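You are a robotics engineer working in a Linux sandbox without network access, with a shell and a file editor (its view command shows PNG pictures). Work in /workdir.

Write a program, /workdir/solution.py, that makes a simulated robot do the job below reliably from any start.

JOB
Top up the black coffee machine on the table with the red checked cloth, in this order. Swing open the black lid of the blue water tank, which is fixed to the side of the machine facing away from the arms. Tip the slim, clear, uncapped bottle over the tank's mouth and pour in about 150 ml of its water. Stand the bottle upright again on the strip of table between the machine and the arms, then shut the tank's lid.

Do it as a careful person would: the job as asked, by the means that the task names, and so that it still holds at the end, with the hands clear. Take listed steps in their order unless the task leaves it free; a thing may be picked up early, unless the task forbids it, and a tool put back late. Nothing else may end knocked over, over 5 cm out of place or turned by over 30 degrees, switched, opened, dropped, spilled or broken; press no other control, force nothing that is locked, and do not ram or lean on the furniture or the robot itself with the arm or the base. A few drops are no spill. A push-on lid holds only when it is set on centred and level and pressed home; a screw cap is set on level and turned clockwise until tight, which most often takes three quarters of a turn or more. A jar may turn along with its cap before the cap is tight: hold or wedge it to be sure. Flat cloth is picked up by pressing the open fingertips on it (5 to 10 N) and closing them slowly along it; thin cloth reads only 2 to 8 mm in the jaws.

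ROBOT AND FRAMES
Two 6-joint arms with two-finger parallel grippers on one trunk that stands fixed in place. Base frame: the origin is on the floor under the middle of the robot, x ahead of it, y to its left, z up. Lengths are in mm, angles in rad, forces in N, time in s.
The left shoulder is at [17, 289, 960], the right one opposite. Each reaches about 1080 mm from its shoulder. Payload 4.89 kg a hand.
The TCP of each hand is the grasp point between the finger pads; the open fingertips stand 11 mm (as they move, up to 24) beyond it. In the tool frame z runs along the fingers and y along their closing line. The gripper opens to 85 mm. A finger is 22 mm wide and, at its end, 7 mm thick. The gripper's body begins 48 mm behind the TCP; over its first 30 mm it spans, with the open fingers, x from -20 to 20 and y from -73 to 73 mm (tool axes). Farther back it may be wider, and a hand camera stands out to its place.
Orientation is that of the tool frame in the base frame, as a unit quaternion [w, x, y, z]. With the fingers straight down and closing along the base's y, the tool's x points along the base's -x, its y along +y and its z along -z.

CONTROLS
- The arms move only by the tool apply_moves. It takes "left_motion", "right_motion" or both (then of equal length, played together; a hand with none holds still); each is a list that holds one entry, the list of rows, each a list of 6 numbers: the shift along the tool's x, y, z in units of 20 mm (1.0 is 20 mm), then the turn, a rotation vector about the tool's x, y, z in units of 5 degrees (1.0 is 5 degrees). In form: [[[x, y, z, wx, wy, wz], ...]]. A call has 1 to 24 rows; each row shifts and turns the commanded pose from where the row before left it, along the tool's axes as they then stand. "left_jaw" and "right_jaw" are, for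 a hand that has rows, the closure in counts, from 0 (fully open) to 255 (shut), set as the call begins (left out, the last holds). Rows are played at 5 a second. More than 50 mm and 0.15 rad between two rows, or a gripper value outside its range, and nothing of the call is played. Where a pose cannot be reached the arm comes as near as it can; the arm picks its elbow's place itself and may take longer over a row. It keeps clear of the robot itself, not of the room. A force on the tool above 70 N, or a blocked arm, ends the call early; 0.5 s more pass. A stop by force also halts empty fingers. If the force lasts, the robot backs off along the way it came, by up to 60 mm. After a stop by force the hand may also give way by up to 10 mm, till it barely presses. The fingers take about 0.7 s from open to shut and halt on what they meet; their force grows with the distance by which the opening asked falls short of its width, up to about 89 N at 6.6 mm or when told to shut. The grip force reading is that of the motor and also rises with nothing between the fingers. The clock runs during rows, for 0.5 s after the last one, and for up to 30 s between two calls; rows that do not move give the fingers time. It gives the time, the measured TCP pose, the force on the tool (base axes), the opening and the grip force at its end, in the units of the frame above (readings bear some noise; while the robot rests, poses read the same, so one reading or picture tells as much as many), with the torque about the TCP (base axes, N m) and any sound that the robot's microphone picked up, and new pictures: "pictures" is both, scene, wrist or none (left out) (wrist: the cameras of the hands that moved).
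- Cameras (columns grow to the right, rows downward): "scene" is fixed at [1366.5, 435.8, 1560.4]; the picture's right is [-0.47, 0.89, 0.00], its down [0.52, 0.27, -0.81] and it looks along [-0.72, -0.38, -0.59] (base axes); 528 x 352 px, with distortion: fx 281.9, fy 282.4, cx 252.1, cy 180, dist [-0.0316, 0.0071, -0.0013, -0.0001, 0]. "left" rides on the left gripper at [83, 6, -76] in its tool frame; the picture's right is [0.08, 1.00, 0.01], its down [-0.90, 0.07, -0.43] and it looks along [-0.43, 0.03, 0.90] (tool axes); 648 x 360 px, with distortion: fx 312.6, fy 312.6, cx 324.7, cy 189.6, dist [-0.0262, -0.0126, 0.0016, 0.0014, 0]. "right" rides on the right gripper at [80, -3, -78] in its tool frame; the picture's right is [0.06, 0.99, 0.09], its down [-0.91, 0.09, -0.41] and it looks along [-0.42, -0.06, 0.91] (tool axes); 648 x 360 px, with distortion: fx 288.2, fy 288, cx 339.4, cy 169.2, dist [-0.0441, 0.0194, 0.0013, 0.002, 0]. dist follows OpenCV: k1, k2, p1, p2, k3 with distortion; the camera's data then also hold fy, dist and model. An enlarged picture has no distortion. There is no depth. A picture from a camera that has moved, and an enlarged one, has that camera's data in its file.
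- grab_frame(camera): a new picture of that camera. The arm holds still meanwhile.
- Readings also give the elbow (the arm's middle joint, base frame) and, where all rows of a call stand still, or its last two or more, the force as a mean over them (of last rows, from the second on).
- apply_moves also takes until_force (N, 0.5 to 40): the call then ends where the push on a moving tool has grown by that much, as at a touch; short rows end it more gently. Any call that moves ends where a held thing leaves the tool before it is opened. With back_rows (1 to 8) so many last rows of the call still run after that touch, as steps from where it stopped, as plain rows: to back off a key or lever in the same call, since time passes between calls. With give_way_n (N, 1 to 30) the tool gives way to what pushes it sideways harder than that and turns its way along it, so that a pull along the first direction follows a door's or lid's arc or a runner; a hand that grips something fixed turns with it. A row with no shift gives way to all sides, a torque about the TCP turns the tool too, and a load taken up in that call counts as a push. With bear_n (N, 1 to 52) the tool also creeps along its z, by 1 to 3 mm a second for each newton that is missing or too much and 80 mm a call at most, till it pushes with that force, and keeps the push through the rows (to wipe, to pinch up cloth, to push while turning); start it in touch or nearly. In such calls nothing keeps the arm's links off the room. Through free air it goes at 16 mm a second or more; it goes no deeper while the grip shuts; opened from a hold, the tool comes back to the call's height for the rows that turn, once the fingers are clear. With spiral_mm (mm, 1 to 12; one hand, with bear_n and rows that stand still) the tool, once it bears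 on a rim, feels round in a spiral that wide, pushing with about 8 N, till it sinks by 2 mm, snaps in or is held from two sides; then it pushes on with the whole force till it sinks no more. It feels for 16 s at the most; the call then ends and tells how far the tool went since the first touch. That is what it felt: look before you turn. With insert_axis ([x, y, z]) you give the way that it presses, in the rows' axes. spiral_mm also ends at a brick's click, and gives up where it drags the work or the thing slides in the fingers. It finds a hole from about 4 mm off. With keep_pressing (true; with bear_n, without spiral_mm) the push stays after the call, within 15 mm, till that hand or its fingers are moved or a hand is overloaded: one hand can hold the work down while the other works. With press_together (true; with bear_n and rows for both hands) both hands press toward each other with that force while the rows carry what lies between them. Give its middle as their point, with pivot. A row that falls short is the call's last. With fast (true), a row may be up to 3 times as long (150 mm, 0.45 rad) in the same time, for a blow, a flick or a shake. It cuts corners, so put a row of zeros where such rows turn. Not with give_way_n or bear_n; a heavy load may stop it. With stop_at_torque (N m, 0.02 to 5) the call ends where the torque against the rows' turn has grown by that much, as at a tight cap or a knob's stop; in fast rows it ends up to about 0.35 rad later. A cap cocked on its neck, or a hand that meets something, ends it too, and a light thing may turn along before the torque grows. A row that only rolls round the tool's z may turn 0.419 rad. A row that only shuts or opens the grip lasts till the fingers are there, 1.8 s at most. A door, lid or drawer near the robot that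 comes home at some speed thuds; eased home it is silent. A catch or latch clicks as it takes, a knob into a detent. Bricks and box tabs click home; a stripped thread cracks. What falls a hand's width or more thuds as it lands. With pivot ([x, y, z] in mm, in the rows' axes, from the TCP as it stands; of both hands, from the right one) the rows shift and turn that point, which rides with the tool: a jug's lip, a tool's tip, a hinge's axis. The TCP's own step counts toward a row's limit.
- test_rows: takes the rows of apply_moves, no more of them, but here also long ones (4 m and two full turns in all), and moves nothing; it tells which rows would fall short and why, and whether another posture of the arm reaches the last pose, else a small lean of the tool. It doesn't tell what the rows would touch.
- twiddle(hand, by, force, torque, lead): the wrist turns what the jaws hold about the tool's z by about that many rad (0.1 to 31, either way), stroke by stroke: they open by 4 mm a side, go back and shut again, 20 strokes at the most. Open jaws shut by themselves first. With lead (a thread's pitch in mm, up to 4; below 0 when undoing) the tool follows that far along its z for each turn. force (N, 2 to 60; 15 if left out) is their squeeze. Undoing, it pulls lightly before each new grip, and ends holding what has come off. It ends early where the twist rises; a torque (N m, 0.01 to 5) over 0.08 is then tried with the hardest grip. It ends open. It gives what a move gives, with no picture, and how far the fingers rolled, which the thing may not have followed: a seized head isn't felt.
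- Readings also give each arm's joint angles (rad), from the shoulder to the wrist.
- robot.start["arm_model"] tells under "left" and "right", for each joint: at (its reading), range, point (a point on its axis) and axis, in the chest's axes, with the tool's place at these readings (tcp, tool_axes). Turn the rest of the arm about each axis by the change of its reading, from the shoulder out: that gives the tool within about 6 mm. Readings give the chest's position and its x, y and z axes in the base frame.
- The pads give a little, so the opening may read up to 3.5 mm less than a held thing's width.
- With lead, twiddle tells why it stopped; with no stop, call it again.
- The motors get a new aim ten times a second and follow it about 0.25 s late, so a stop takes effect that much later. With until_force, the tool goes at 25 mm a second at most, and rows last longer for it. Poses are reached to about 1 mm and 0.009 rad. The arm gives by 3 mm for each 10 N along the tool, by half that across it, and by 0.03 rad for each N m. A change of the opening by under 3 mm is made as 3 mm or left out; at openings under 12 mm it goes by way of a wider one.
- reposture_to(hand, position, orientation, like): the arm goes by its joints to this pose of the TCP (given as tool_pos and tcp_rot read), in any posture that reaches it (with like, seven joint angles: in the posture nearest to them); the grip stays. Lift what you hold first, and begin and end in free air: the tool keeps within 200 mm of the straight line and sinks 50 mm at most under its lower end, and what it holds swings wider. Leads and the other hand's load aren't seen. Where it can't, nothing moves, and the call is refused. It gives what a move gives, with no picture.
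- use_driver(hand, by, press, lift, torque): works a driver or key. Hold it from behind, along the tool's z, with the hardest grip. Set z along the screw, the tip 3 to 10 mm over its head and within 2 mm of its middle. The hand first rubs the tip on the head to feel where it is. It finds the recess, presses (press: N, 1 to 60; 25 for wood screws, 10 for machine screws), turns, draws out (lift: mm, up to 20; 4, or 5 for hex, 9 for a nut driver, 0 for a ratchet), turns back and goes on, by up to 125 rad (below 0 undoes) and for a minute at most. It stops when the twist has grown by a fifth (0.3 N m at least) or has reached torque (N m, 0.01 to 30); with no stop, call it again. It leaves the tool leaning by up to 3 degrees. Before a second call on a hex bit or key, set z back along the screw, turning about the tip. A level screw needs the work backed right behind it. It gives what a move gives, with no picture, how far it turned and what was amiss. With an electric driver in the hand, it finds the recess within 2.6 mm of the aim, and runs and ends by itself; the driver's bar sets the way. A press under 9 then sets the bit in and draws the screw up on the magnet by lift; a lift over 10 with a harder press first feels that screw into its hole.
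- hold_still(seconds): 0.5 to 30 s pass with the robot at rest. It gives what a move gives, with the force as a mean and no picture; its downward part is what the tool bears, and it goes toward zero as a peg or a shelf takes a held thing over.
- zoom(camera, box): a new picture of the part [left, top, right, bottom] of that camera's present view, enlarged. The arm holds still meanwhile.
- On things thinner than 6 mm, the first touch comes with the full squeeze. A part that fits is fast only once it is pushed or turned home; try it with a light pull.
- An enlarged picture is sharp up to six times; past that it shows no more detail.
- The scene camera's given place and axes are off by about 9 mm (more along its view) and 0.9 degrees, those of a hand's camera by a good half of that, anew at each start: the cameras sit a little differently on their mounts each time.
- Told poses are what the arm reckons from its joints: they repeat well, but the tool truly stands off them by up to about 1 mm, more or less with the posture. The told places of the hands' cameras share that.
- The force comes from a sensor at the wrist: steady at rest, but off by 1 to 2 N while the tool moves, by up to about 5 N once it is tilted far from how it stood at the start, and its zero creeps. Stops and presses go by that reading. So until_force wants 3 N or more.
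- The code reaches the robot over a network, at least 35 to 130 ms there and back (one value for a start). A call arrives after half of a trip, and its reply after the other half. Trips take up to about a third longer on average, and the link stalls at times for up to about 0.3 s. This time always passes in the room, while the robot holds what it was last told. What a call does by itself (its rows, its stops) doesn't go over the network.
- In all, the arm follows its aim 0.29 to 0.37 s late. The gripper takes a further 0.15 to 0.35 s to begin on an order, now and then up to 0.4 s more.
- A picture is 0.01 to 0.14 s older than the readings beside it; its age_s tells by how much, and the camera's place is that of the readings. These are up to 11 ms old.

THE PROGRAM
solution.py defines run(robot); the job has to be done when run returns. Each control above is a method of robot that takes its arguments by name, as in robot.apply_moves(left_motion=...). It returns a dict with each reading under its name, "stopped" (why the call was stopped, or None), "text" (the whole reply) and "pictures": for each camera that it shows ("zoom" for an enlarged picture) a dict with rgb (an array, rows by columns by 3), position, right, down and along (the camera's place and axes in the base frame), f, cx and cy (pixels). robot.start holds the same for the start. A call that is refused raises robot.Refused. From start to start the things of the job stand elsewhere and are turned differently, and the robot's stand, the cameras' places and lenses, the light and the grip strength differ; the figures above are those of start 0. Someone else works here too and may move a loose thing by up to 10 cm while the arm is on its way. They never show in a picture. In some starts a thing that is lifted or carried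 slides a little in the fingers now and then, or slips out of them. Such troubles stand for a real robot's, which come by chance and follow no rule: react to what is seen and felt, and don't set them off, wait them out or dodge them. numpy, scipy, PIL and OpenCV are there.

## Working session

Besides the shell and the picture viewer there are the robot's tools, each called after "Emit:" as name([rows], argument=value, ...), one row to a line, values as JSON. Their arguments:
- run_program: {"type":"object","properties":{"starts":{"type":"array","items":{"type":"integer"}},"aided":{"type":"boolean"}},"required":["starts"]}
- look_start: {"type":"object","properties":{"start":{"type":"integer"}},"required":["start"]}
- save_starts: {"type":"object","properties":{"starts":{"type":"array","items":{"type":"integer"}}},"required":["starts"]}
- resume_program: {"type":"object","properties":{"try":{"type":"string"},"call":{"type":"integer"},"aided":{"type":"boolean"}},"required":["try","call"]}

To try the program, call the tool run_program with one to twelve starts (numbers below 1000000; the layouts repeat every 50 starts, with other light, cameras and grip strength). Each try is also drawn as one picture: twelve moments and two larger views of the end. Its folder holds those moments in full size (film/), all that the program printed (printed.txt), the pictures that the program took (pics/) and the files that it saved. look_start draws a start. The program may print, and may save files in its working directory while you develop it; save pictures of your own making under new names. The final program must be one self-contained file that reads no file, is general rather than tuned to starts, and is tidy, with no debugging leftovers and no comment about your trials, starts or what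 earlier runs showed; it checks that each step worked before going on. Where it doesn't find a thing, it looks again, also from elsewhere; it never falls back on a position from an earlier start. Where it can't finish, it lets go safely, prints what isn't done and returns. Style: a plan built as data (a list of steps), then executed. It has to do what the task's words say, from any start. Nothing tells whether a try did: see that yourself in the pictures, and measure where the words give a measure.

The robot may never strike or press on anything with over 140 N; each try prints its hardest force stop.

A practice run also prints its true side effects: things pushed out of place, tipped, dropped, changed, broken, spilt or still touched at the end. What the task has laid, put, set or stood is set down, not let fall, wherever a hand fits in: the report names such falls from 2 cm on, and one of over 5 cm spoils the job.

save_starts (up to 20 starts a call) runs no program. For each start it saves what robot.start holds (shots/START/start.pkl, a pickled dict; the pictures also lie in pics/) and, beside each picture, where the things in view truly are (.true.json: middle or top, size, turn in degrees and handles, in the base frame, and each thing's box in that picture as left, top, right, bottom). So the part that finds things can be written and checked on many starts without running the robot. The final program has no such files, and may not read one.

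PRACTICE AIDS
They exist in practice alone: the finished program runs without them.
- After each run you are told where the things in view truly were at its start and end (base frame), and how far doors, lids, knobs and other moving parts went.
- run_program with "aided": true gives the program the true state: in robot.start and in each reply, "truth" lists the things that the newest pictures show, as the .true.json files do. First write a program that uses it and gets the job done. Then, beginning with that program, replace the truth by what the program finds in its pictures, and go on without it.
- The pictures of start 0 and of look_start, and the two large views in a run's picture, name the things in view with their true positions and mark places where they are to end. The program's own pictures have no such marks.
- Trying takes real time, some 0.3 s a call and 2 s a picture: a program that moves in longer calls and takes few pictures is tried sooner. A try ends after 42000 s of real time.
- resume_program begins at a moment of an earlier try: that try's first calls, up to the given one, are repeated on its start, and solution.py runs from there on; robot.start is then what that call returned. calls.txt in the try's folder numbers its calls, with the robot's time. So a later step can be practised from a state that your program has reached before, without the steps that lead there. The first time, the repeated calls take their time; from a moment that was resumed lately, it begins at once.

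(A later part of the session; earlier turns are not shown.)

```bash
cd /workdir && cat src/p1*.py src/p2*.py src/p3*.py src/p4*.py
```

```text
"""Top up the coffee machine: open the tank, pour 150 ml, stand the bottle back, shut the tank.

Lengths are in mm, angles in rad, forces in N, volumes in ml.
Machine frame: the origin lies on the lid's hinge, x runs along the hinge toward the machine's
back, y points from the machine toward the tank, z is up.
Bottle frame: the origin is the middle of its foot, z runs toward its mouth.
"""
import itertools
from dataclasses import dataclass, replace
from functools import partial

import cv2
import numpy as np
from scipy import ndimage, optimize
from scipy.sparse.csgraph import dijkstra
from scipy.spatial.transform import Rotation

DEG = np.pi / 180
X, Y, Z = np.eye(3)


class Failed(Exception):
    """A step could not be done."""


# ---------------------------------------------------------------- geometry

def turn(axis, angle):
    """Pose(s) turned about the coordinate axis 0, 1 or 2."""
    angle = np.asarray(angle, float)
    pose = np.zeros(angle.shape + (4, 4))
    i, j = (axis + 1) % 3, (axis + 2) % 3
    pose[..., axis, axis] = pose[..., 3, 3] = 1
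    pose[..., i, i] = pose[..., j, j] = np.cos(angle)
    pose[..., j, i] = np.sin(angle)
    pose[..., i, j] = -np.sin(angle)
    return pose


def shift(x, y, z):
    """Pose(s) shifted along the axes."""
    offset = np.stack(np.broadcast_arrays(x, y, z), -1)
    pose = np.tile(np.eye(4), offset.shape[:-1] + (1, 1))
    pose[..., :3, 3] = offset
    return pose


def make_pose(position, axes):
    pose = np.eye(4)
    pose[:3, :3], pose[:3, 3] = axes, position
    return pose


def twist(vector):
    """The pose of a shift and a rotation vector."""
    return make_pose(vector[:3], Rotation.from_rotvec(vector[3:]).as_matrix())


def step_between(a, b):
    """Shift and rotation vector that lead from pose(s) a to b, in a's axes."""
    step = np.linalg.inv(a) @ b
    return np.concatenate([step[..., :3, 3], Rotation.from_matrix(step[..., :3, :3]).as_rotvec()], -1)


def carry(pose, points):
    """Points of a frame as its parent frame sees them, for one pose of it or for each of many."""
    origin = pose[..., None, :3, 3] if pose.ndim > 2 else pose[:3, 3]
    return np.asarray(points) @ np.swapaxes(pose[..., :3, :3], -1, -2) + origin


def straight(a, b, mm=30.0, rad=0.1):
    """Poses on the straight way from a (left out) to b."""
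    step = step_between(a, b)
    count = int(np.ceil(max(np.linalg.norm(step[:3]) / mm, np.linalg.norm(step[3:]) / rad, 1)))
    return np.array([a @ twist(step * k / count) for k in range(1, count + 1)])


def grid(*axes):
    """All combinations of the axes' values, one to a row."""
    return np.array(list(itertools.product(*axes)), float)


# ---------------------------------------------------------------- the arms

SIDES = {"left": 1, "right": -1}
OTHER = {"left": "right", "right": "left"}
UPPER_ARM, FOREARM, WRIST_SIDE, WRIST_LINK, HAND_LENGTH = 425.0, 392.0, 134.0, 100.0, 242.0
JOINT_LOW = np.array([-2.967, -1.658, 0.035, -1.152, -2.967, -3.054])
JOINT_HIGH = np.array([2.967, 1.955, 2.862, 4.765, 2.967, 3.054])
FINGERS_DOWN = turn(1, np.pi)
OPEN = 85.0


def shoulder(hand):
    return np.array([60.0, 420.0 * SIDES[hand], 960.0])


def arm_links(hand, joints):
    """Frames of the upper arm, forearm, wrist and tool."""
    s, q = SIDES[hand], np.moveaxis(np.asarray(joints), -1, 0)
    upper = shift(*shoulder(hand)) @ turn(2, -s * q[0]) @ turn(1, q[1])
    fore = upper @ shift(0, 0, UPPER_ARM) @ turn(1, q[2])
    wrist = fore @ shift(0, -s * WRIST_SIDE, FOREARM) @ turn(1, -q[3])
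    tool = (wrist @ shift(WRIST_LINK, 0, 0) @ turn(0, s * (q[4] - np.pi / 2)) @ turn(2, s * q[5])
            @ (FINGERS_DOWN @ shift(0, 0, HAND_LENGTH)))
    return upper, fore, wrist, tool


def tool_pose(hand, joints):
    return arm_links(hand, joints)[3]


def solve_arm(hand, pose):
    """Joint angles for tool pose(s), with the elbow up and the wrist unflipped; NaN out of reach."""
    s = SIDES[hand]
    wrist = pose[..., :3, 3] - HAND_LENGTH * pose[..., :3, 2] - shoulder(hand)
    radius = np.hypot(wrist[..., 0], wrist[..., 1])
    with np.errstate(invalid="ignore"):
        heading = np.arctan2(wrist[..., 1], wrist[..., 0]) + s * np.arcsin(WRIST_SIDE / radius)
        rest = turn(2, -heading) @ pose @ FINGERS_DOWN
        bend = np.arcsin(np.clip(-rest[..., 1, 2], -1, 1))
        pitch = np.arctan2(rest[..., 0, 2], rest[..., 2, 2])
        rest = turn(0, -bend) @ turn(1, -pitch) @ rest
        out = np.sqrt(radius ** 2 - WRIST_SIDE ** 2) - WRIST_LINK * np.cos(pitch)
        up = wrist[..., 2] + WRIST_LINK * np.sin(pitch)
        elbow = np.arccos((out ** 2 + up ** 2 - UPPER_ARM ** 2 - FOREARM ** 2) / (2 * UPPER_ARM * FOREARM))
    lean = np.arctan2(out, up) - np.arctan2(FOREARM * np.sin(elbow), UPPER_ARM + FOREARM * np.cos(elbow))
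    nod = (lean + elbow - pitch + 1.335) % (2 * np.pi) - 1.335
    roll = s * np.arctan2(rest[..., 1, 0], rest[..., 0, 0])
    return np.stack([-s * heading, lean, elbow, nod, s * bend + np.pi / 2, roll], -1)


def joint_room(joints):
    """How far the joints stay from their limits and from the arm's singular postures."""
    _, lean, elbow, nod, bend, _ = np.moveaxis(joints, -1, 0)
    out = UPPER_ARM * np.sin(lean) + FOREARM * np.sin(lean + elbow) + WRIST_LINK * np.cos(lean + elbow - nod)
    room = np.minimum(joints - JOINT_LOW, JOINT_HIGH - joints).min(-1) - 0.03
    return np.nan_to_num(np.minimum.reduce([room, elbow - 0.2, bend - 0.17, (out - 120) / 400]), nan=-1.0)


def ball_chain(a, b, radius, count):
    return np.c_[np.linspace(a, b, count), np.full(count, float(radius))]


def hand_balls(width, pads=True):
    """Balls (x, y, z, radius) that cover a hand at this opening, in its tool frame."""
    y = width / 2 + 8
    swing = np.arcsin((y - 13) / 57)
    z = 57 * np.cos(swing) - 77.5
    knuckle = np.array([31 + 32 * np.cos(0.6 - swing), 32 * np.sin(0.6 - swing) - 83.5])
    quarter = [[12, y, z - 1, 9], [5, y + 16, z - 5, 11], [12, y / 2 + 6, z / 2 - 39, 11]]
    if pads:
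        quarter += [[6, y - 4, z + 40, 6.5], [6, y - 4, z + 22, 7]]
    half = np.vstack([quarter, np.multiply(quarter, [-1, 1, 1, 1]),
                      [[0, *knuckle, 15], [0, *(knuckle + [y + 16, z - 5]) / 2, 15], [0, 20, -86, 26]]])
    middle = [[0, 0, -112, 42], [0, 0, -145, 42], [0, 0, -178, 42], [0, 0, -210, 42],
              [84, 0, -88, 25], [55, 0, -105, 16], [-42, 0, -82, 21], [-42, 0, -104, 21]]
    return np.vstack([half, half * [1, -1, 1, 1], middle])


def place_balls(frames, balls):
    centres = carry(frames, balls[:, :3])
    return np.concatenate([centres, np.broadcast_to(balls[:, 3:], centres.shape[:-1] + (1,))], -1)


def arm_balls(hand, joints, tool_balls):
    """Balls of the base frame that cover the upper arm, forearm, wrist and tool, and the first two's thick ends."""
    s = SIDES[hand]
    upper = np.vstack([ball_chain([0, 0, 0], [0, -s * 150, 0], 68, 3),
                       ball_chain([0, -s * 138, 70], [0, -s * 138, 355], 50, 6),
                       ball_chain([0, -s * 150, UPPER_ARM], [0, -s * 10, UPPER_ARM], 66, 3)])
    fore = ball_chain([0, -s * 7, 70], [0, -s * 7, FOREARM - 55], 44, 6)
    wrist = np.vstack([ball_chain([0, s * 145, 0], [0, s * 45, 0], 48, 3), ball_chain([-15, 0, 0], [100, 0, 0], 50, 3)])
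    elbow = grid([0], [-s * 165], [UPPER_ARM], [85])
    cuff = np.vstack([grid([0], [s * 3], [325, 362], [57]), grid([-13, 13], [-s * 10, s * 16], [405], [44])])
    frames = arm_links(hand, joints)
    return [place_balls(f, b) for f, b in zip(frames + frames[:2], (upper, fore, wrist, tool_balls, elbow, cuff))]


def ball_gap(a, b):
    """Least gap between two sets of balls."""
    squares = ((a[..., :3] ** 2).sum(-1)[..., :, None] + (b[..., :3] ** 2).sum(-1)[..., None, :]
               - 2 * a[..., :3] @ np.swapaxes(b[..., :3], -1, -2))
    return (np.sqrt(np.abs(squares)) - a[..., :, None, 3] - b[..., None, :, 3]).min((-1, -2))


def box_gap(balls, boxes):
    """Least gap between balls and boxes (x from, to, y from, to, z from, to)."""
    gap = np.inf
    for box in np.asarray(boxes, float):
        outside = np.maximum(np.maximum(box[0::2] - balls[..., :3], balls[..., :3] - box[1::2]), 0)
        gap = np.minimum(gap, (np.sqrt(np.einsum("...i,...i", outside, outside)) - balls[..., 3]).min(-1))
    return gap


def hidden(eyes, points, boxes):
    """Whether boxes lie between eyes and points, all in one frame."""
    ray = points - eyes + 1e-6
    blocked = np.zeros(ray.shape[:-1], bool)
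    for box in np.asarray(boxes, float):
        a, b = (box[0::2] - eyes) / ray, (box[1::2] - eyes) / ray
        blocked |= np.minimum(a, b).max(-1).clip(0) < np.maximum(a, b).min(-1).clip(None, 1)
    return blocked


def screened(eyes, points, balls):
    """Whether balls lie between eyes and points; those right at an eye are the camera's own and don't count."""
    ray = points - eyes
    length = np.linalg.norm(ray, axis=-1)
    blocked = np.zeros(length.shape, bool)
    for *centre, radius in balls:
        along, away = (ray * (centre - eyes)).sum(-1) / length, np.linalg.norm(centre - eyes, axis=-1)
        blocked |= (away ** 2 - along ** 2 < radius ** 2) & (along > 30) & (along < length)
    return blocked


# ---------------------------------------------------------------- the things and the free space

TABLE_Z = -347.5
TABLE_TOP = (-277.0, 273.0, -393.0, 143.0)
STRIP = (-245.0, 235.0, -377.0, -257.0)
TABLE_BOXES = [[-300, 296, -415, 165, -1100, TABLE_Z], [-3000, 3000, -3000, 3000, -1100, TABLE_Z - 250]]
CORD_BOXES = [[138, 200, -110, -55, TABLE_Z, -285], [270, 355, -45, 20, -1100, -330]]
MACHINE_BOXES = [
    [-82, 138, -222, 0, TABLE_Z, 22],        # housing
    [-212, -70, -168, -18, TABLE_Z, -285],   # drip tray
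    [-160, -80, -132, -52, TABLE_Z, -195],   # cup on the tray
    [-185, -70, -142, -42, -160, -28],       # brewing head
    [0, 60, -250, -200, -108, -48],          # power knob
    [-80, 76, -100, -18, 0, 212],            # stacked cups
    [-80, 140, -212, -118, 0, 108],          # cup, sugar and stirrers
]
CLUTTER_HEIGHT = 32.0
MAP_MIDDLE, MAP_REACH, MAP_STEP = shift(0, -125, TABLE_Z), 400.0, 4.0
TANK_BOX = [-56, 120, -5, 112, TABLE_Z, -17]
STAND_BOXES = [[-110, 170, -550, 550, 735, 800], [-80, 25, -40, 40, 0, 1500], [-130, 60, -110, 110, 1450, 1800],
               [-15, 135, 345, 495, 790, 960], [-15, 135, -495, -345, 790, 960],
               [-900, -250, -2e3, 2e3, 0, 3e3], [-900, 2e3, 900, 2e3, 0, 3e3], [-900, 2e3, -2e3, -900, 0, 3e3]]
VAN = turn(2, 53 * DEG)
VAN_BOXES = [
    [-4000, -595, -2700, -735, -1100, 1500],   # body of the van beside the table
    [-600, -40, -1200, -985, -500, 1500],      # its open rear door
    [-4000, -845, -750, -550, 170, 420],       # ledge of its hatch
    [-4000, -1400, -750, 0, 640, 1500],        # awning
]
MOUTH = np.array([32.0, 53.0, -17.0])
MOUTH_RADII = np.array([84.0, 55.0])
LID_OPEN = 80 * DEG
LID_BOXES = [[-59, 123, 0, 116, -14, 0], [-14, 76, 116, 139, -13, -1]]
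HANDLE_MIDDLE, HANDLE_HALF, HANDLE_RADIUS = np.array([31.0, 133.0, -7.0]), 39.5, 5.5
BOTTLE_HEIGHT, BOTTLE_RADIUS, NECK_RADIUS = 195.0, 39.0, 19.0
BOTTLE_SHAPE = np.array([[0, 33.5], [9, 40.0], [130, 40.0], [175, 20.0], [195, 20.0]])
FACET = 36 * DEG
BOTTLE_BALLS = np.vstack([ball_chain([0, 0, 42], [0, 0, 122], 42, 4), [[0, 0, 158, 29], [0, 0, 182, 23]],
                          [[27 * np.cos(a), 27 * np.sin(a), 13, 14] for a in np.arange(8) * np.pi / 4]])
CLEARANCE, OWN_CLEARANCE = 30.0, 21.0
CARRY_TILT, MOST_TILT = 45 * DEG, 102 * DEG
JOINT_WEIGHTS = np.array([1.6, 1.6, 1.2, 0.7, 0.7, 0.4])
RNG = np.random.default_rng(0)


@dataclass
class Room:
    """What an arm has to keep clear of; other_arm holds that arm's balls as it stands, then as it will."""
    machine: np.ndarray
    lid_angles: tuple = (0.0, 20 * DEG, 40 * DEG)
    bottle: np.ndarray = None
    clutter: np.ndarray = None
    other_arm: tuple = ()

    def standing(self, spot):
        """The pose of a bottle that stands on the table at this spot of the machine frame."""
        return self.machine @ shift(spot[0], spot[1], TABLE_Z)

    def elbow_room(self, spots):
        """Distance from spots of the machine frame to the nearest part of the table not seen bare."""
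        if self.clutter is None:
            return np.zeros(spots.shape[:-1])
        cells = np.clip((spots - MAP_MIDDLE[:2, 3] + MAP_REACH) // MAP_STEP, 0, len(self.clutter) - 1).astype(int)
        return self.clutter[cells[..., 0], cells[..., 1]]

    def block(self, spot):
        """Count a spot of the table as not bare."""
        cells = floor_plan(MAP_MIDDLE, MAP_REACH, MAP_STEP)[..., :2]
        self.clutter = np.minimum(self.clutter, np.maximum(np.linalg.norm(cells - spot, axis=-1) - BOTTLE_RADIUS, 0))

    def hides(self, eyes, points):
        """Whether the machine or the other arm lies between eyes and points of the machine frame."""
        arm = place_balls(np.linalg.inv(self.machine), self.other_arm[0])
        blocked = hidden(eyes, points, MACHINE_BOXES + [TANK_BOX]) | screened(eyes, points, arm[arm[:, 3] > 10])
        for lid in turn(0, -np.array(self.lid_angles)):
            blocked |= hidden(carry(lid, eyes), carry(lid, points), LID_BOXES)
        return blocked

    def gap(self, hand, joints, tool_balls):
        """Least distance from the arm to anything else, for each set of joint angles."""
        upper, fore, wrist, tool, elbow, cuff = arm_balls(hand, joints, tool_balls)
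        balls = np.concatenate([upper[..., 5:, :], fore, wrist, tool], -2)
        own = [box_gap(balls, STAND_BOXES), ball_gap(np.concatenate([wrist, tool], -2), upper),
               ball_gap(tool, np.concatenate([fore, wrist[..., :1, :]], -2))]
        own += [ball_gap(balls, other) for other in self.other_arm]
        gaps = [2 * (np.minimum.reduce(own) - OWN_CLEARANCE)]
        balls = np.concatenate([balls, elbow, cuff], -2)
        if self.bottle is not None:
            gaps.append(ball_gap(balls, place_balls(self.standing(self.bottle), BOTTLE_BALLS[:6])))
        balls[..., :3] = carry(np.linalg.inv(self.machine), balls[..., :3])
        above = np.maximum(balls[..., 2] - TABLE_Z - CLUTTER_HEIGHT, 0)
        gaps.append((np.hypot(self.elbow_room(balls[..., :2]), above) - balls[..., 3]).min(-1))
        gaps.append(box_gap(balls, MACHINE_BOXES + CORD_BOXES + TABLE_BOXES + [TANK_BOX]))
        gaps.append(box_gap(balls @ VAN, VAN_BOXES) - 10)
        gaps += [box_gap(balls @ turn(0, angle), LID_BOXES) for angle in self.lid_angles]
        return np.minimum.reduce(gaps)

    def rate(self, hand, paths, tool_balls):
        """Joint angles along paths of tool poses, with each path's least joint room and least gap."""
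        joints = solve_arm(hand, paths)
        room = joint_room(joints).min(-1)
        if paths.shape[1] > 1:
            room[np.abs(np.diff(joints, axis=1)).max((1, 2)) > 0.7] = -1
        gap = np.full(len(paths), -np.inf)
        reached = np.flatnonzero(room > 0)
        for part in np.array_split(reached, len(reached) // 100 + 1):
            if len(part):
                gap[part] = self.gap(hand, joints[part], tool_balls).min(-1)
        return joints, room, gap

    def route(self, hand, start, goal, tool_balls, grip=None):
        """Joint waypoints from start to goal through free space; a bottle held by grip stays fairly upright."""
        ends = np.array([start, goal])
        least_room = min(0.02, joint_room(ends).min() - 0.005)
        end_gaps = self.gap(hand, ends, tool_balls)

        def advance(a, b, clearance):
            """The farthest posture that the straight way from a to b reaches."""
            line = np.linspace(a, b, int(np.abs((b - a) * JOINT_WEIGHTS).sum() / 0.05) + 2)
            for first in range(1, len(line), 16):
                joints = line[first:first + 16]
                away = np.linalg.norm((joints[:, None] - ends) * JOINT_WEIGHTS, axis=-1)
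                needed = np.minimum(clearance, (end_gaps - 2 + 50 * away ** 2).min(-1))
                free = (self.gap(hand, joints, tool_balls) >= needed) & (joint_room(joints) > least_room)
                if grip is not None:
                    free &= tool_pose(hand, joints)[:, 2, :3] @ grip[2, :3] > np.cos(CARRY_TILT + 5 * DEG)
                if not free.all():
                    return line[first + np.argmin(free) - 1]
            return b

        for clearance in (CLEARANCE, 0.7 * CLEARANCE, 0.4 * CLEARANCE):
            ways = (connect(start, goal, self.postures(hand, ends, grip), partial(advance, clearance=clearance))
                    for _ in range(3))
            ways = list(itertools.takewhile(bool, ways))
            if ways:
                return min(ways, key=lambda way: np.linalg.norm(np.diff(way, axis=0) * JOINT_WEIGHTS, axis=1).sum())
        raise Failed(f"the {hand} arm finds no free way")

    def postures(self, hand, ends, grip, count=6000):
        """Random postures: around and between two ends, and with the bottle upright anywhere about the machine."""
        share = np.clip(RNG.uniform(-0.5, 1.5, (count, 1)), 0, 1)
        spread = RNG.uniform(0.1, 1.0, (count, 1)) * RNG.normal(size=(count, 6)) / JOINT_WEIGHTS
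        joints = ends[0] + share * (ends[1] - ends[0]) + spread
        if grip is not None:
            x, y, z, spin = RNG.uniform([-550, -700, -300, 0], [550, 450, 350, 2 * np.pi], (count, 4)).T
            joints = np.vstack([joints, solve_arm(hand, self.machine @ shift(x, y, z) @ turn(2, spin) @ grip)])
            joints = joints[tool_pose(hand, joints)[:, 2, :3] @ grip[2, :3] > np.cos(CARRY_TILT)]
        return RNG.permutation(joints[joint_room(joints) > 0.05])[:1200]


def connect(start, goal, targets, advance):
    """Grow a tree of free moves from either end toward the targets till the two meet."""
    def grow(tree, target):
        tips = np.array([branch[-1] for branch in tree])
        branch = tree[np.linalg.norm((tips - target) * JOINT_WEIGHTS, axis=1).argmin()]
        reached = advance(branch[-1], target)
        if reached is not target:
            reached = 0.8 * reached + 0.2 * branch[-1]
        tree.append(branch + [reached])
        return reached

    if advance(start, goal) is goal:
        return [start, goal]
    trees = [[[start]], [[goal]]]
    for k, target in enumerate(targets):
        tip = grow(trees[k % 2], target)
        if grow(trees[1 - k % 2], tip) is tip:
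            return shorten(trees[0][-1] + trees[1][-1][-2::-1], advance)
    return None


def shorten(way, advance):
    """Cut the corners of a way wherever that is free."""
    for _ in range(4):
        dense = [q for a, b in zip(way, way[1:]) for q in np.linspace(a, b, 5)[:-1]] + way[-1:]
        here, way = 0, dense[:1]
        while here < len(dense) - 1:
            here = next(k for k in range(len(dense) - 1, here, -1)
                        if k == here + 1 or advance(dense[here], dense[k]) is dense[k])
            way.insert(0, dense[here])
    return way


# ---------------------------------------------------------------- driving the robot

ROW_UNITS = np.array([20.0] * 3 + [5 * DEG] * 3)
SHUT = 0.0
ABOVE_MIDDLE = 6 * DEG


class Hands:
    """The robot's controls in terms of poses."""

    def __init__(self, robot):
        self.robot = robot
        self.reading = robot.start
        self.aim = {hand: self.pose(hand) for hand in SIDES}

    def pose(self, hand):
        w, x, y, z = self.reading[hand + "_tcp_rot"]
        return make_pose(self.reading[hand + "_tool_pos"], Rotation.from_quat([x, y, z, w]).as_matrix())

    def joints(self, hand):
        return np.delete(np.array(self.reading[hand + "_joint angles"], float), 2)

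    def width(self, hand):
        return self.reading[hand + "_width"]

    def force(self, hand, seconds=0.5):
        """The mean force on a hand at rest."""
        self.reading = self.robot.hold_still(seconds=seconds)
        return np.array(self.reading[hand + "_mean force"])

    def follow(self, hand, poses, **options):
        """Play one row for each pose; returns why the robot stopped early, or None."""
        for part in np.array_split(poses, -(-len(poses) // 24)):
            rows = step_between(np.concatenate([[self.aim[hand]], part[:-1]]), part) / ROW_UNITS
            motion = {hand + "_motion": [rows.tolist()]}
            if "fall short" in self.robot.test_rows(**motion)["text"]:
                raise Failed(f"the {hand} arm cannot go the way that was planned")
            self.reading = self.robot.apply_moves(**motion, **options)
            stopped = self.reading["stopped"]
            if not stopped and "out of reach" in self.reading["text"]:
                stopped = "out of reach"
            self.aim[hand] = self.pose(hand) if stopped else part[-1]
            if stopped:
                return stopped
        return None

    def glide(self, hand, goals, mm=25.0, rad=0.08, **options):
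        """Go straight from goal to goal, by at most mm and rad a row."""
        corners = [self.aim[hand], *goals]
        poses = np.concatenate([straight(a, b, mm, rad) for a, b in zip(corners, corners[1:])])
        return self.follow(hand, poses, **options)

    def swing(self, hand, waypoints, pace=1.0):
        """Go from waypoint to waypoint by the joints, easing in and out of every call."""
        self.aim[hand] = self.pose(hand)
        for a, b in zip(waypoints, waypoints[1:]):
            fine = tool_pose(hand, np.linspace(a, b, 400))
            steps = step_between(fine[:-1], fine[1:])
            effort = np.maximum(np.linalg.norm(steps[:, :3], axis=1) / 38, np.linalg.norm(steps[:, 3:], axis=1) / 0.115)
            effort = np.r_[0, np.cumsum(np.maximum(effort, np.abs(b - a).max() / 399 / 0.13))] / pace
            calls = int(effort[-1] / 21) + 1
            count = int(effort[-1] / calls) + 3
            speed = np.tile(np.minimum(np.minimum(np.arange(count) + 1, count - np.arange(count)), 3), calls)
            share = np.interp(np.cumsum(speed) / speed.sum() * effort[-1], effort, np.linspace(0, 1, 400))
            for poses in np.split(tool_pose(hand, a + share[:, None] * (b - a)), calls):
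                stopped = self.follow(hand, poses)
                if stopped or np.linalg.norm(step_between(self.pose(hand), poses[-1])[:3]) > 12:
                    raise Failed(f"the {hand} arm did not get through: {stopped or 'it is off its way'}")

    def look(self, camera):
        self.reading = self.robot.hold_still(seconds=0.5)
        return self.robot.grab_frame(camera=camera)["pictures"][camera]

    def look_closer(self, camera, span):
        """An enlarged picture that spans this angle, about the place where subjects are put."""
        first = self.robot.start["pictures"][camera]
        size = np.array(first["rgb"].shape[1::-1])
        half = size / 2 * min(span * first["f"] / size[1], 1)
        middle = np.clip([first["cx"], first["cy"] - first["f"] * np.tan(ABOVE_MIDDLE)], half, size - half)
        box = np.r_[middle - half, middle + half].round().astype(int).tolist()
        self.reading = self.robot.hold_still(seconds=0.5)
        return self.robot.zoom(camera=camera, box=box)["pictures"]["zoom"]

    def set_jaw(self, hand, width):
        counts = int(np.clip(round(255 * (1 - width / OPEN)), 0, 255))
        self.reading = self.robot.apply_moves(**{hand + "_motion": [[[0.0] * 6] * 3], hand + "_jaw": counts})
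```

```bash
cd /workdir && cat src/p5*.py src/p6*.py
```

```text
# ---------------------------------------------------------------- choosing how to do each step

def best_of(rate, ranges, count=4000, rounds=7, brood=200, hints=(), first_spread=0.1):
    """A random search that narrows in on the choice of the highest merit; returns both."""
    low, high = np.array(ranges, float).T
    choices = np.vstack([RNG.uniform(low, high, (count, len(low))), *hints])
    merit = np.concatenate([rate(part) for part in np.array_split(choices, count // 2000 + 1)])
    for spread in first_spread * 0.7 ** np.arange(rounds):
        best = np.argsort(-merit)[:brood // 10]
        parents, one, other = choices[RNG.choice(best, (3, brood))]
        noise = spread * (high - low) * RNG.normal(size=parents.shape)
        fresh = np.clip(parents + noise + (one - other) * RNG.uniform(-0.7, 0.7, (brood, 1)).clip(0), low, high)
        choices, merit = np.vstack([choices[best], fresh]), np.r_[merit[best], rate(fresh)]
    return merit.max(), choices[merit.argmax()]


def blend(*shares):
    """One merit from several margins, each given as a share of what would be ample; below 0 if one is lacking."""
    shares = np.clip(np.broadcast_arrays(*shares), -3, 1)
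    least = shares.min(0)
    return np.where(least > 0, least * (0.7 + 0.3 * shares.mean(0)), np.minimum(shares, 0).sum(0))


FINGERTIPS = np.vstack([grid(np.linspace(-11, 11, 7), [-7.5, 0, 7.5], np.linspace(-12, 24, 13)),
                        grid([-7, 0, 7], [-12.5, 12.5], np.linspace(-12, 12, 9))])
LID_LEAD = 3 * DEG
BACK_OFF = shift(0, 0, -40.0)


def lid_half_thickness(points):
    """Half the thickness of the lid's plate or handle above points of the lid frame."""
    x, y = points[..., 0], points[..., 1]
    dx, dy = np.abs(x - HANDLE_MIDDLE[0]) - HANDLE_HALF + 8, y - HANDLE_MIDDLE[1] + 8
    off_bar = np.hypot(np.maximum(dx, 0), np.maximum(dy, 0)) + np.minimum(np.maximum(dx, dy), 0) - 8
    half = np.where((np.abs(off_bar) < HANDLE_RADIUS) & (y > 0),
                    np.sqrt(np.abs(HANDLE_RADIUS ** 2 - off_bar ** 2)), -np.inf)
    x0, x1, y0, y1, z0, z1 = LID_BOXES[0]
    return np.where((x > x0) & (x < x1) & (y > y0) & (y < y1), (z1 - z0) / 2, half)


def lid_touches(styles, side, angles):
    """Poses in the lid frame at which shut fingertips touch the handle from below (side -1) or above (1).

    A style is: the place along the handle, the fingers' bearing in the lid's plane, their dip
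    through that plane with the lid shut and with it open, and their roll.
    """
    along, bearing, dip_shut, dip_open, roll = styles.T[..., None]
    dip = dip_shut + (dip_open - dip_shut) * np.clip(angles / LID_OPEN, 0, 1)
    poses = (shift(*HANDLE_MIDDLE) @ shift(along, 2.5, 0) @ turn(2, -bearing) @ turn(0, np.pi / 2 + dip)
             @ turn(2, roll) @ shift(0, 0, -6.0))
    points = carry(poses, FINGERTIPS)
    poses[..., 2, 3] += side * (lid_half_thickness(points) - side * (points[..., 2] - HANDLE_MIDDLE[2])).max(-1)
    return poses


@dataclass
class Stroke:
    """A way to push the lid along its arc."""
    merit: float
    style: np.ndarray
    hand: str
    side: int

    def poses(self, machine, angles):
        angles = np.atleast_1d(angles)
        return machine @ turn(0, angles) @ lid_touches(self.style[None], self.side, angles)[0]


def choose_stroke(room, hand, side):
    """The roomiest way to lift the lid by its handle (side -1) or to press it shut (side 1)."""
    room = replace(room, lid_angles=())
    angles = np.linspace(-LID_LEAD * (side < 0), LID_OPEN + LID_LEAD * (side > 0), 7)
    body = hand_balls(SHUT, pads=False)
    tips = np.pad(FINGERTIPS[FINGERTIPS[:, 2] > 23], ((0, 0), (0, 1)))

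    def rate(styles):
        touches = lid_touches(styles, side, angles)
        paths = room.machine @ turn(0, angles) @ touches
        paths = np.concatenate([paths[:, :1] @ BACK_OFF, paths, paths[:, -1:] @ BACK_OFF], 1)
        _, slack, gap = room.rate(hand, paths, body)
        lid_gap = box_gap(place_balls(touches, body), LID_BOXES).min(-1)
        tip_gap = box_gap(place_balls(turn(0, angles) @ touches, tips), MACHINE_BOXES + [TANK_BOX]).min(-1)
        askew = 0.5 * styles[:, 2] ** 2 + 0.3 * styles[:, 3] ** 2 + 0.1 * np.sin(2 * styles[:, 4]) ** 2
        return blend(slack / 0.2, gap / 18, lid_gap / 9, tip_gap / 7) * (1 - askew)

    ranges = [(-34, 34), (-100 * DEG, 100 * DEG), (-10 * DEG, 35 * DEG), (-45 * DEG, 35 * DEG), (-2.4, 3.9)]
    return Stroke(*best_of(rate, ranges), hand, side)


STAND_OFF = shift(0, 0, -85.0)
LIFT = shift(0, 0, 80.0)
SAG = 25.0
HELD_WIDTH = 2 * BOTTLE_RADIUS
TILTS = np.array([CARRY_TILT, 62 * DEG, 78 * DEG, 90 * DEG, MOST_TILT])


def bottle_gap(balls):
    """Least gap between a bottle and balls of its frame."""
    out, up = np.hypot(balls[..., 0], balls[..., 1])[..., None], balls[..., 2, None]
    heights = np.linspace(0, BOTTLE_HEIGHT, 40)
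    apart = np.hypot(np.maximum(out - np.interp(heights, *BOTTLE_SHAPE.T), 0), up - heights)
    return (apart.min(-1) - balls[..., 3]).min(-1)


def side_grips():
    """Tool poses in the bottle frame that hold its body from the side and touch it with the pads alone."""
    height, pitch, roll = grid([75, 90, 105], np.array([5, 13, 19, 25]) * DEG, [0, np.pi]).T
    grips = shift(0, 0, height) @ turn(1, np.pi / 2 + pitch) @ turn(2, roll)
    return grips[bottle_gap(place_balls(grips, hand_balls(HELD_WIDTH, pads=False))) > 2.5]


def laden_balls(grip, sags=(0,)):
    """Balls that cover a hand and the bottle in it, slid down by each of the sags."""
    return np.vstack([hand_balls(HELD_WIDTH), *place_balls(np.linalg.inv(shift(0, 0, sags) @ grip), BOTTLE_BALLS)])


def tipped(styles, tilts):
    """Poses in the machine frame of a bottle tipped over the tank, with its lip just above the mouth.

    A style is: the bearing toward which it pours, the lip's place along the tank, the bottle's
    spin about its own axis, and extra height.
    """
    bearing, along, spin, extra = styles.T[..., None]
    rise = 18 + extra + BOTTLE_HEIGHT * np.maximum(np.cos(tilts), 0) + (BOTTLE_RADIUS - NECK_RADIUS) * np.sin(tilts)
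    return (shift(*MOUTH) @ shift(along, 0, rise) @ turn(2, bearing) @ shift(-18, 0, 0) @ turn(1, tilts)
            @ shift(-NECK_RADIUS, 0, -BOTTLE_HEIGHT) @ turn(2, spin))


def choose_tipping(room, hand, grip, near, hints=()):
    """The roomiest style of pouring with this grip, not far from the joint angles near."""
    def rate(styles):
        joints, slack, gap = room.rate(hand, room.machine @ tipped(styles, TILTS) @ grip, laden_balls(grip))
        way = np.linalg.norm(np.nan_to_num(joints[:, 0] - near) * JOINT_WEIGHTS, axis=1)
        return blend(slack / 0.3, gap / 14) * (1 - 0.06 * way - styles[:, 3] / 200 - np.abs(styles[:, 1]) / 300)

    return best_of(rate, [(-200 * DEG, 20 * DEG), (-22, 22), (-130 * DEG, 130 * DEG), (0, 25)], 500, 4, 60, hints)


def choose_stances(room, hand, grip, spots, step):
    """For each spot, the roomiest side from which to take or leave the bottle.

    Returns the merits, the bottle's spins and the joint angles with the bottle lifted.
    """
    spins = np.arange(0, 2 * np.pi, step)
    poses = (room.standing(spots.T)[:, None] @ turn(2, spins) @ grip).reshape(-1, 4, 4)
    joints, slack, gap = room.rate(hand, np.stack([poses @ STAND_OFF, poses, LIFT @ poses], 1), hand_balls(OPEN))
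    merit = blend(slack / 0.25, gap / 25).reshape(len(spots), -1)
    best = np.argmax(merit + 0.1 * ndimage.gaussian_filter1d(merit.clip(0), 0.3 / step, mode="wrap"), 1)
    rows = np.arange(len(spots))
    return merit[rows, best], spins[best], joints[rows * len(spins) + best, -1]


def on_strip(spots):
    """Whether a bottle at these spots stands wholly on the strip."""
    middle, half = np.add(STRIP[0::2], STRIP[1::2]) / 2, np.subtract(STRIP[1::2], STRIP[0::2]) / 2
    return np.all(np.abs(spots - middle) <= half - BOTTLE_RADIUS, axis=-1)


def free_spots(room):
    """Spots of the table with room for the bottle, those along the strip's middle among them."""
    spots = grid(np.arange(-195, 216, 25), np.mean(STRIP[2:]) + np.r_[-22, 0:401:40])
    return spots[room.elbow_room(spots) > BOTTLE_RADIUS + 3]


def choose_spot(room, hand, grip, wanted):
    """The free spot nearest to the wanted one at which this grip has room to leave the bottle."""
    spots = free_spots(room)
    spots = spots[choose_stances(room, hand, grip, spots, 3 * DEG)[0] > 0]
    if not len(spots):
        raise Failed(f"the {hand} hand has no room to leave the bottle")
    return spots[np.argmin(np.linalg.norm(spots - wanted, axis=1) + 500 * (on_strip(wanted) & ~on_strip(spots)))]


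@dataclass
class Leg:
    """One hand's turn with the bottle: it takes it, pours if tipping is given, and leaves it at the spot."""
    hand: str
    grip: np.ndarray
    spot: np.ndarray
    tipping: np.ndarray = None


def choose_legs(room, with_pour):
    """The roomiest way of the bottle onto the strip, by way of the tank if asked.

    Where no one hand reaches everything, the hands pass the bottle on by standing it on the table.
    """
    spots = np.vstack([room.bottle, free_spots(room)])
    room = replace(room, bottle=None)
    holds = list(itertools.product(SIDES, side_grips()))
    merits, _, joints = map(np.array, zip(*(choose_stances(room, *hold, spots, 9 * DEG) for hold in holds)))

    def cost(merit):
        return 1 / np.maximum(merit, 1e-6)

    reach = cost(merits) + [[grip[2, 3] / 150] for _, grip in holds]
    crowding = cost(np.minimum((room.elbow_room(spots) - BOTTLE_RADIUS) / 25, 1))
    way = np.linalg.norm(np.nan_to_num(joints[:, :, None] - joints[:, None]) * JOINT_WEIGHTS, axis=-1)
    moving = reach[:, :, None] + reach[:, None] + crowding + 0.1 * way
    pouring, tippings = np.full_like(moving, 1e7), {}
    for k in range(len(holds) * with_pour):
        merit, tippings[k] = choose_tipping(room, *holds[k], joints[k, 0])
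        pouring[k] = moving[k] + 2 * cost(merit)
    count = len(spots)
    graph = np.block([[moving.min(0), pouring.min(0)], [np.zeros((count, count)), moving.min(0)]])
    total, before = dijkstra(graph, indices=0 if with_pour else count, return_predecessors=True)
    node = count + np.argmin(total[count:] + 1e6 * ~on_strip(spots))
    if total[node] > 1e3 or not on_strip(spots[node - count]):
        raise Failed("the hands have no room to handle the bottle")
    legs = []
    while before[node] >= 0:
        pours, a, b = before[node] < count <= node, before[node] % count, node % count
        k = (pouring if pours else moving)[:, a, b].argmin()
        legs.insert(0, Leg(*holds[k], spots[b], tippings[k] if pours else None))
        node = before[node]
    return legs


def choose_rest(room, hand):
    """Joint angles at which an arm waits, swung aside as far as it has room."""
    joints = grid(np.linspace(-0.7, -0.3, 5), [-0.25, -0.1], [1.3], [1.0], [1.57], [0])
    return joints[np.argmax(np.minimum(room.gap(hand, joints, hand_balls(OPEN)), 2 * CLEARANCE))]


@dataclass
class Subject:
    """Something to look at: its middle's pose and its points in the machine frame, and where to see it from.

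    head_on is what a view along its x axis is worth, against one from the side.
    """
    middle: np.ndarray
    points: np.ndarray
    slants: tuple
    distances: tuple
    head_on: float = 1.0


def bottle_subject(pose, *wishes):
    points = carry(pose, grid([-25, 25], [-25, 25], [10, 50, 100, 180]))
    return Subject(pose @ shift(0, 0, BOTTLE_HEIGHT / 2), points, *wishes)


def choose_view(room, hand, eye, subject, near, before):
    """Joint angles, not far from near, at which a hand's camera has the subject in clear view.

    eye is the camera's pose in the tool frame; the view is to differ from the views before.
    """
    ample = np.clip(room.gap(hand, choose_rest(room, hand), hand_balls(OPEN)), CLEARANCE, 2 * CLEARANCE)

    def cameras(choices):
        bearing, slant, distance, roll = choices.T
        return (subject.middle @ turn(2, bearing) @ turn(1, np.pi - slant) @ turn(2, roll + bearing)
                @ shift(0, 0, -distance) @ turn(0, -ABOVE_MIDDLE))

    def rate(choices):
        poses = cameras(choices)
        joints, slack, gap = room.rate(hand, (room.machine @ poses @ np.linalg.inv(eye))[:, None], hand_balls(OPEN))
        eyes = poses[:, None, :3, 3]
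        against_tank = hidden(subject.points, 3 * subject.points - 2 * eyes, [TANK_BOX])
        clear = 1 - np.maximum(room.hides(eyes, subject.points), 0.15 * against_tank).mean(1)
        way = np.linalg.norm(np.nan_to_num(joints[:, 0] - near) * JOINT_WEIGHTS, axis=1)
        steps = [step_between(view.pose, room.machine @ poses) for view in before]
        novelty = [np.hypot(step[:, 3], step[:, 4]) / (28 * DEG) for step in steps]
        novelty += [np.abs(step[:, 5]) / (50 * DEG) for step in steps]
        aside = np.interp(np.abs(np.sin(choices[:, 0])), [0, 0.55], [subject.head_on, 1])
        upward = np.clip(poses[:, 2, 2], 0, 0.5)
        worth = (0.02 + clear ** 2) * aside * (1 - 1.5 * upward)
        return blend(slack / 0.25, gap / ample, *novelty) * worth * (1 - 0.06 * way)

    merit, choice = best_of(rate, [(-np.pi, np.pi), subject.slants, subject.distances, (-np.pi, np.pi)], 1900, 3, 100)
    if merit <= 0:
        raise Failed(f"the {hand} hand has no place to look from")
    return solve_arm(hand, room.machine @ cameras(choice) @ np.linalg.inv(eye))


# ---------------------------------------------------------------- pictures

FAINT_EDGE, CHANCE_EDGES = 0.1, 0.1


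class View:
    """One picture. Its camera's pose is the told one, put right by the camera's entry in mounts."""

    def __init__(self, camera, picture, mounts):
        self.camera, self.mounts = camera, mounts
        self.rgb = np.asarray(picture["rgb"], np.float32)
        axes = np.column_stack([picture["right"], picture["down"], picture["along"]])
        self.told = make_pose(picture["position"], Rotation.from_matrix(axes).as_matrix())
        self.focus = np.array([picture["f"], picture.get("fy") or picture["f"]])
        self.centre = np.array([picture["cx"], picture["cy"]])
        self.dist = np.zeros(5) if picture.get("dist") is None else np.asarray(picture["dist"])
        self.redness = (self.rgb[..., 0] - self.rgb[..., 1]) / (self.rgb[..., 0] + self.rgb[..., 1] + 30)
        tone = cv2.GaussianBlur(np.sqrt(self.rgb + 10), (0, 0), 1.0)
        down, right = np.gradient(tone, axis=(0, 1))
        slope = right + 1j * down
        edges = -(slope ** 2).sum(-1) / ((np.abs(slope) ** 2).sum(-1) + FAINT_EDGE ** 2)
        self.edges = np.dstack([edges.real, edges.imag])

    @property
    def pose(self):
        return self.told @ twist(self.mounts[self.camera])

    def pixels(self, points):
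        """Where points of the base frame appear; NaN if they lie behind or far beside the camera."""
        x, y, z = np.moveaxis(carry(np.linalg.inv(self.pose), points), -1, 0)
        z = np.where(z > 0.45 * np.hypot(x, y), z, np.nan)
        x, y = x / z, y / z
        k1, k2, p1, p2, k3 = self.dist
        r = x * x + y * y
        gain = 1 + r * (k1 + r * (k2 + r * k3))
        bent = [x * gain + 2 * p1 * x * y + p2 * (r + 2 * x * x), y * gain + 2 * p2 * x * y + p1 * (r + 2 * y * y)]
        return np.stack(bent, -1) * self.focus + self.centre

    def along_edges(self, points, tangents):
        """For points of curves: near 1 where an edge of the picture runs along the curve, NaN out of view."""
        pixels = self.pixels(points)
        x, y = np.moveaxis(self.pixels(points + tangents) - pixels, -1, 0)
        edge_x, edge_y = np.moveaxis(sample(self.edges, pixels), -1, 0)
        strength = np.hypot(edge_x, edge_y) + 1e-9
        agreement = (edge_x * (x * x - y * y) + edge_y * 2 * x * y) / (strength * (x * x + y * y) + 1e-12)
        return strength * np.maximum(agreement, 0) ** 8


def sample(image, pixels):
    """The image's values at pixels, NaN outside it."""
    flat = np.nan_to_num(pixels, nan=-9).reshape(len(pixels), -1, 2).astype(np.float32)
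    values = cv2.remap(image, flat, None, cv2.INTER_LINEAR, borderMode=cv2.BORDER_CONSTANT, borderValue=(np.nan,) * 4)
    return values.reshape(pixels.shape[:-1] + image.shape[2:])


# ---------------------------------------------------------------- finding the table and the machine

CHECK = np.array([39.5, 38.5])
CLOTH = shift(5.2, -124.6, TABLE_Z) @ np.diag([*CHECK, 1, 1])
CELL = 12
USUAL_TABLE = shift(600, 0, 720)
MOUNT_DOUBT = np.array([4.0, 4.0, 6.0, 0.45 * DEG, 0.45 * DEG, 0.45 * DEG])


def floor_plan(frame, reach, step):
    """A square of points in a frame's x-y plane, indexed by x and y."""
    line = np.arange(-reach + step / 2, reach, step)
    return carry(frame, np.stack([*np.meshgrid(line, line, indexing="ij"), np.zeros((len(line),) * 2)], -1))


def read_checks(view, machine, reach=10):
    """For points of the table's plane (machine frame): the checks' two waves, and whether they show clean."""
    points = floor_plan(CLOTH, reach, 1 / CELL)
    redness = sample(view.redness, view.pixels(carry(machine, points)))
    shown = ndimage.minimum_filter(np.isfinite(redness), CELL + 1, mode="constant")
    redness = np.nan_to_num(redness).astype(float)
    window = np.r_[0.5, np.ones(CELL - 1), 0.5] / CELL

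    def mean(values):
        return cv2.sepFilter2D(values, -1, window, window)

    phase = 2 * np.pi * carry(np.linalg.inv(CLOTH), points)[..., :2]
    waves = mean(redness[..., None] * np.cos(phase)) + 1j * mean(redness[..., None] * np.sin(phase))
    power = np.abs(waves).prod(-1)
    clean = shown & (4 * power > 0.72 * (mean(redness ** 2) - mean(redness) ** 2)) & (power > 0.03 ** 2)
    if clean.any():
        clean &= power > 0.35 * np.median(power[clean])
    return points, waves, clean, shown


def on_table(points, margin):
    low, high = np.add(TABLE_TOP[0::2], margin), np.subtract(TABLE_TOP[1::2], margin)
    return np.all((points[..., :2] > low) & (points[..., :2] < high), -1)


def in_sight(eye, points, margin=15.0):
    """Whether points of the table's plane lie on its top and clear of the machine, as seen from eye."""
    boxes = np.array(MACHINE_BOXES + [TANK_BOX]) + margin / 2 * np.array([-1, 1, -1, 1, -1, 0])
    return on_table(points, margin) & ~hidden(eye, points, boxes)


def sight_weights(clean, shown):
    """How much each point speaks for lying on the cloth and in sight."""
    return np.where(clean, 1.0, -0.5 * shown)


def spot_machine(views):
    """The machine's rough pose, from the run of the checks and from where they show; None if they don't."""
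    pitch, bins = 4.0, 1024
    frequency = np.add.outer(*np.outer([1, 1j], np.fft.fftshift(np.fft.fftfreq(bins, pitch))[1:]))
    guesses = []
    for view in views:
        redness = np.nan_to_num(sample(view.redness, view.pixels(floor_plan(USUAL_TABLE, 700, pitch))))
        spectrum = np.abs(np.fft.fftshift(np.fft.fft2(redness, (bins, bins))))[1:, 1:]
        spectrum *= np.rot90(spectrum) * (np.abs(np.abs(frequency) * CHECK.mean() - 1) < 0.2)
        peak, eye = frequency.flat[spectrum.argmax()], view.pose[2, 3]
        guesses.append((spectrum.max(), np.angle(peak), eye - (eye - USUAL_TABLE[2, 3]) * abs(peak) * CHECK.mean()))
    _, yaw, height = max(guesses)
    frame = shift(*USUAL_TABLE[:2, 3], height) @ turn(2, yaw) @ np.linalg.inv(MAP_MIDDLE)
    readings = [[part[::CELL // 2, ::CELL // 2] for part in read_checks(view, frame, 18)] for view in views]
    bare = np.vstack([points[clean] for points, _, clean, _ in readings])
    if len(bare) < 60:
        return None
    middle = np.percentile(bare, [2, 98], axis=0).mean(0)

    def placed(choices):
        x, y, quarters = choices.T
        return shift(*middle) @ shift(x, y, 0) @ turn(2, np.floor(quarters) * np.pi / 2) @ np.linalg.inv(MAP_MIDDLE)

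    def rate(choices):
        back, merit = np.linalg.inv(placed(choices)).astype(np.float32), 0
        for view, (points, _, clean, shown) in zip(views, readings):
            near = shown & (np.abs(points - middle).max(-1) < 370)
            marks = np.vstack([carry(np.linalg.inv(frame), view.pose[:3, 3]), points[near]]).astype(np.float32)
            marks = carry(back, marks)
            merit = merit + in_sight(marks[:, :1], marks[:, 1:]) @ sight_weights(clean, shown)[near]
        return merit / len(bare)

    found = [best_of(rate, [(-110, 110), (-110, 110), (k, k)], 100, 4, 30) for k in range(4)]
    return frame @ placed(max(found, key=lambda pair: pair[0])[1])


def match_checks(view, machine):
    """Points of the cloth (machine frame) and the pixels at which they show."""
    points, waves, clean, shown = (part[::CELL // 2, ::CELL // 2] for part in read_checks(view, machine))
    if clean.sum() < 20:
        return np.zeros((0, 3)), np.zeros((0, 2))
    eye, mean = carry(np.linalg.inv(machine), view.pose[:3, 3]), waves[clean].mean(0)
    slips = np.pad((np.angle(mean) / (2 * np.pi) + grid([-1, 0, 1], [-1, 0, 1])) * CHECK, ((0, 0), (0, 1)))[:, None]
    sighted = in_sight(eye - slips, points[shown] - slips)
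    best = np.argmax(sighted @ sight_weights(clean, shown)[shown] - (slips ** 2).sum((1, 2)) / 12 ** 2)
    clean[shown] &= sighted[best]
    warp = np.pad(np.angle(waves[clean] / mean) / (2 * np.pi) * CHECK, ((0, 0), (0, 1)))
    return points[clean] - slips[best] - warp, view.pixels(carry(machine, points[clean]))


def fit_machine(views, machine):
    """The machine's pose that fits the checks in all views; the cameras' mounts are put right on the way.

    Also returns how far the checks are off in the worst view, in pixels.
    """
    mounts = views[0].mounts

    def misses(guess):
        mounts.update(zip(mounts, guess[4:].reshape(-1, 6) * MOUNT_DOUBT))
        pose = machine @ shift(*guess[:3]) @ turn(2, guess[3] * DEG)
        return [np.nan_to_num(view.pixels(carry(pose, points)) - pixels) for view, (points, pixels) in matches]

    def costs(guess):
        return np.r_[np.vstack(misses(guess)).ravel() / 0.3, guess[4:] * 0.5]

    for _ in range(3):
        matches = [(view, match_checks(view, machine)) for view in views]
        if not any(len(points) for _, (points, _) in matches):
            raise Failed("the cloth's checks do not show clearly")
        guess = np.r_[np.zeros(4), (np.array(list(mounts.values())) / MOUNT_DOUBT).ravel()]
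        guess = optimize.least_squares(costs, guess, loss="soft_l1", max_nfev=30).x
        worst = max(np.median(np.hypot(*miss.T)) for miss in misses(guess) if len(miss))
        machine = machine @ shift(*guess[:3]) @ turn(2, guess[3] * DEG)
    return machine, worst


def map_clutter(views, machine, bottle):
    """For each cell of the table's map, the distance to the nearest part of the top not seen bare."""
    cells = floor_plan(MAP_MIDDLE, MAP_REACH, MAP_STEP)
    pattern = -np.clip(2 * np.cos(2 * np.pi * carry(np.linalg.inv(CLOTH), cells)[..., :2]), -1, 1).sum(-1)
    mean = partial(ndimage.gaussian_filter, sigma=1.7)

    def spread(a, b):
        return mean(a * b) - mean(a) * mean(b)

    bare = ~on_table(cells, 20) | (np.linalg.norm(cells[..., :2] - bottle, axis=-1) < BOTTLE_RADIUS + 15)
    for view in views:
        tone = np.log(sample(view.rgb.sum(-1), view.pixels(carry(machine, cells))) + 40).astype(float)
        bare |= spread(tone, pattern) > 0.9 * np.sqrt(spread(pattern, pattern) * (spread(tone, tone) + 1e-3))
    return ndimage.distance_transform_edt(~ndimage.binary_opening(~bare)) * MAP_STEP
```

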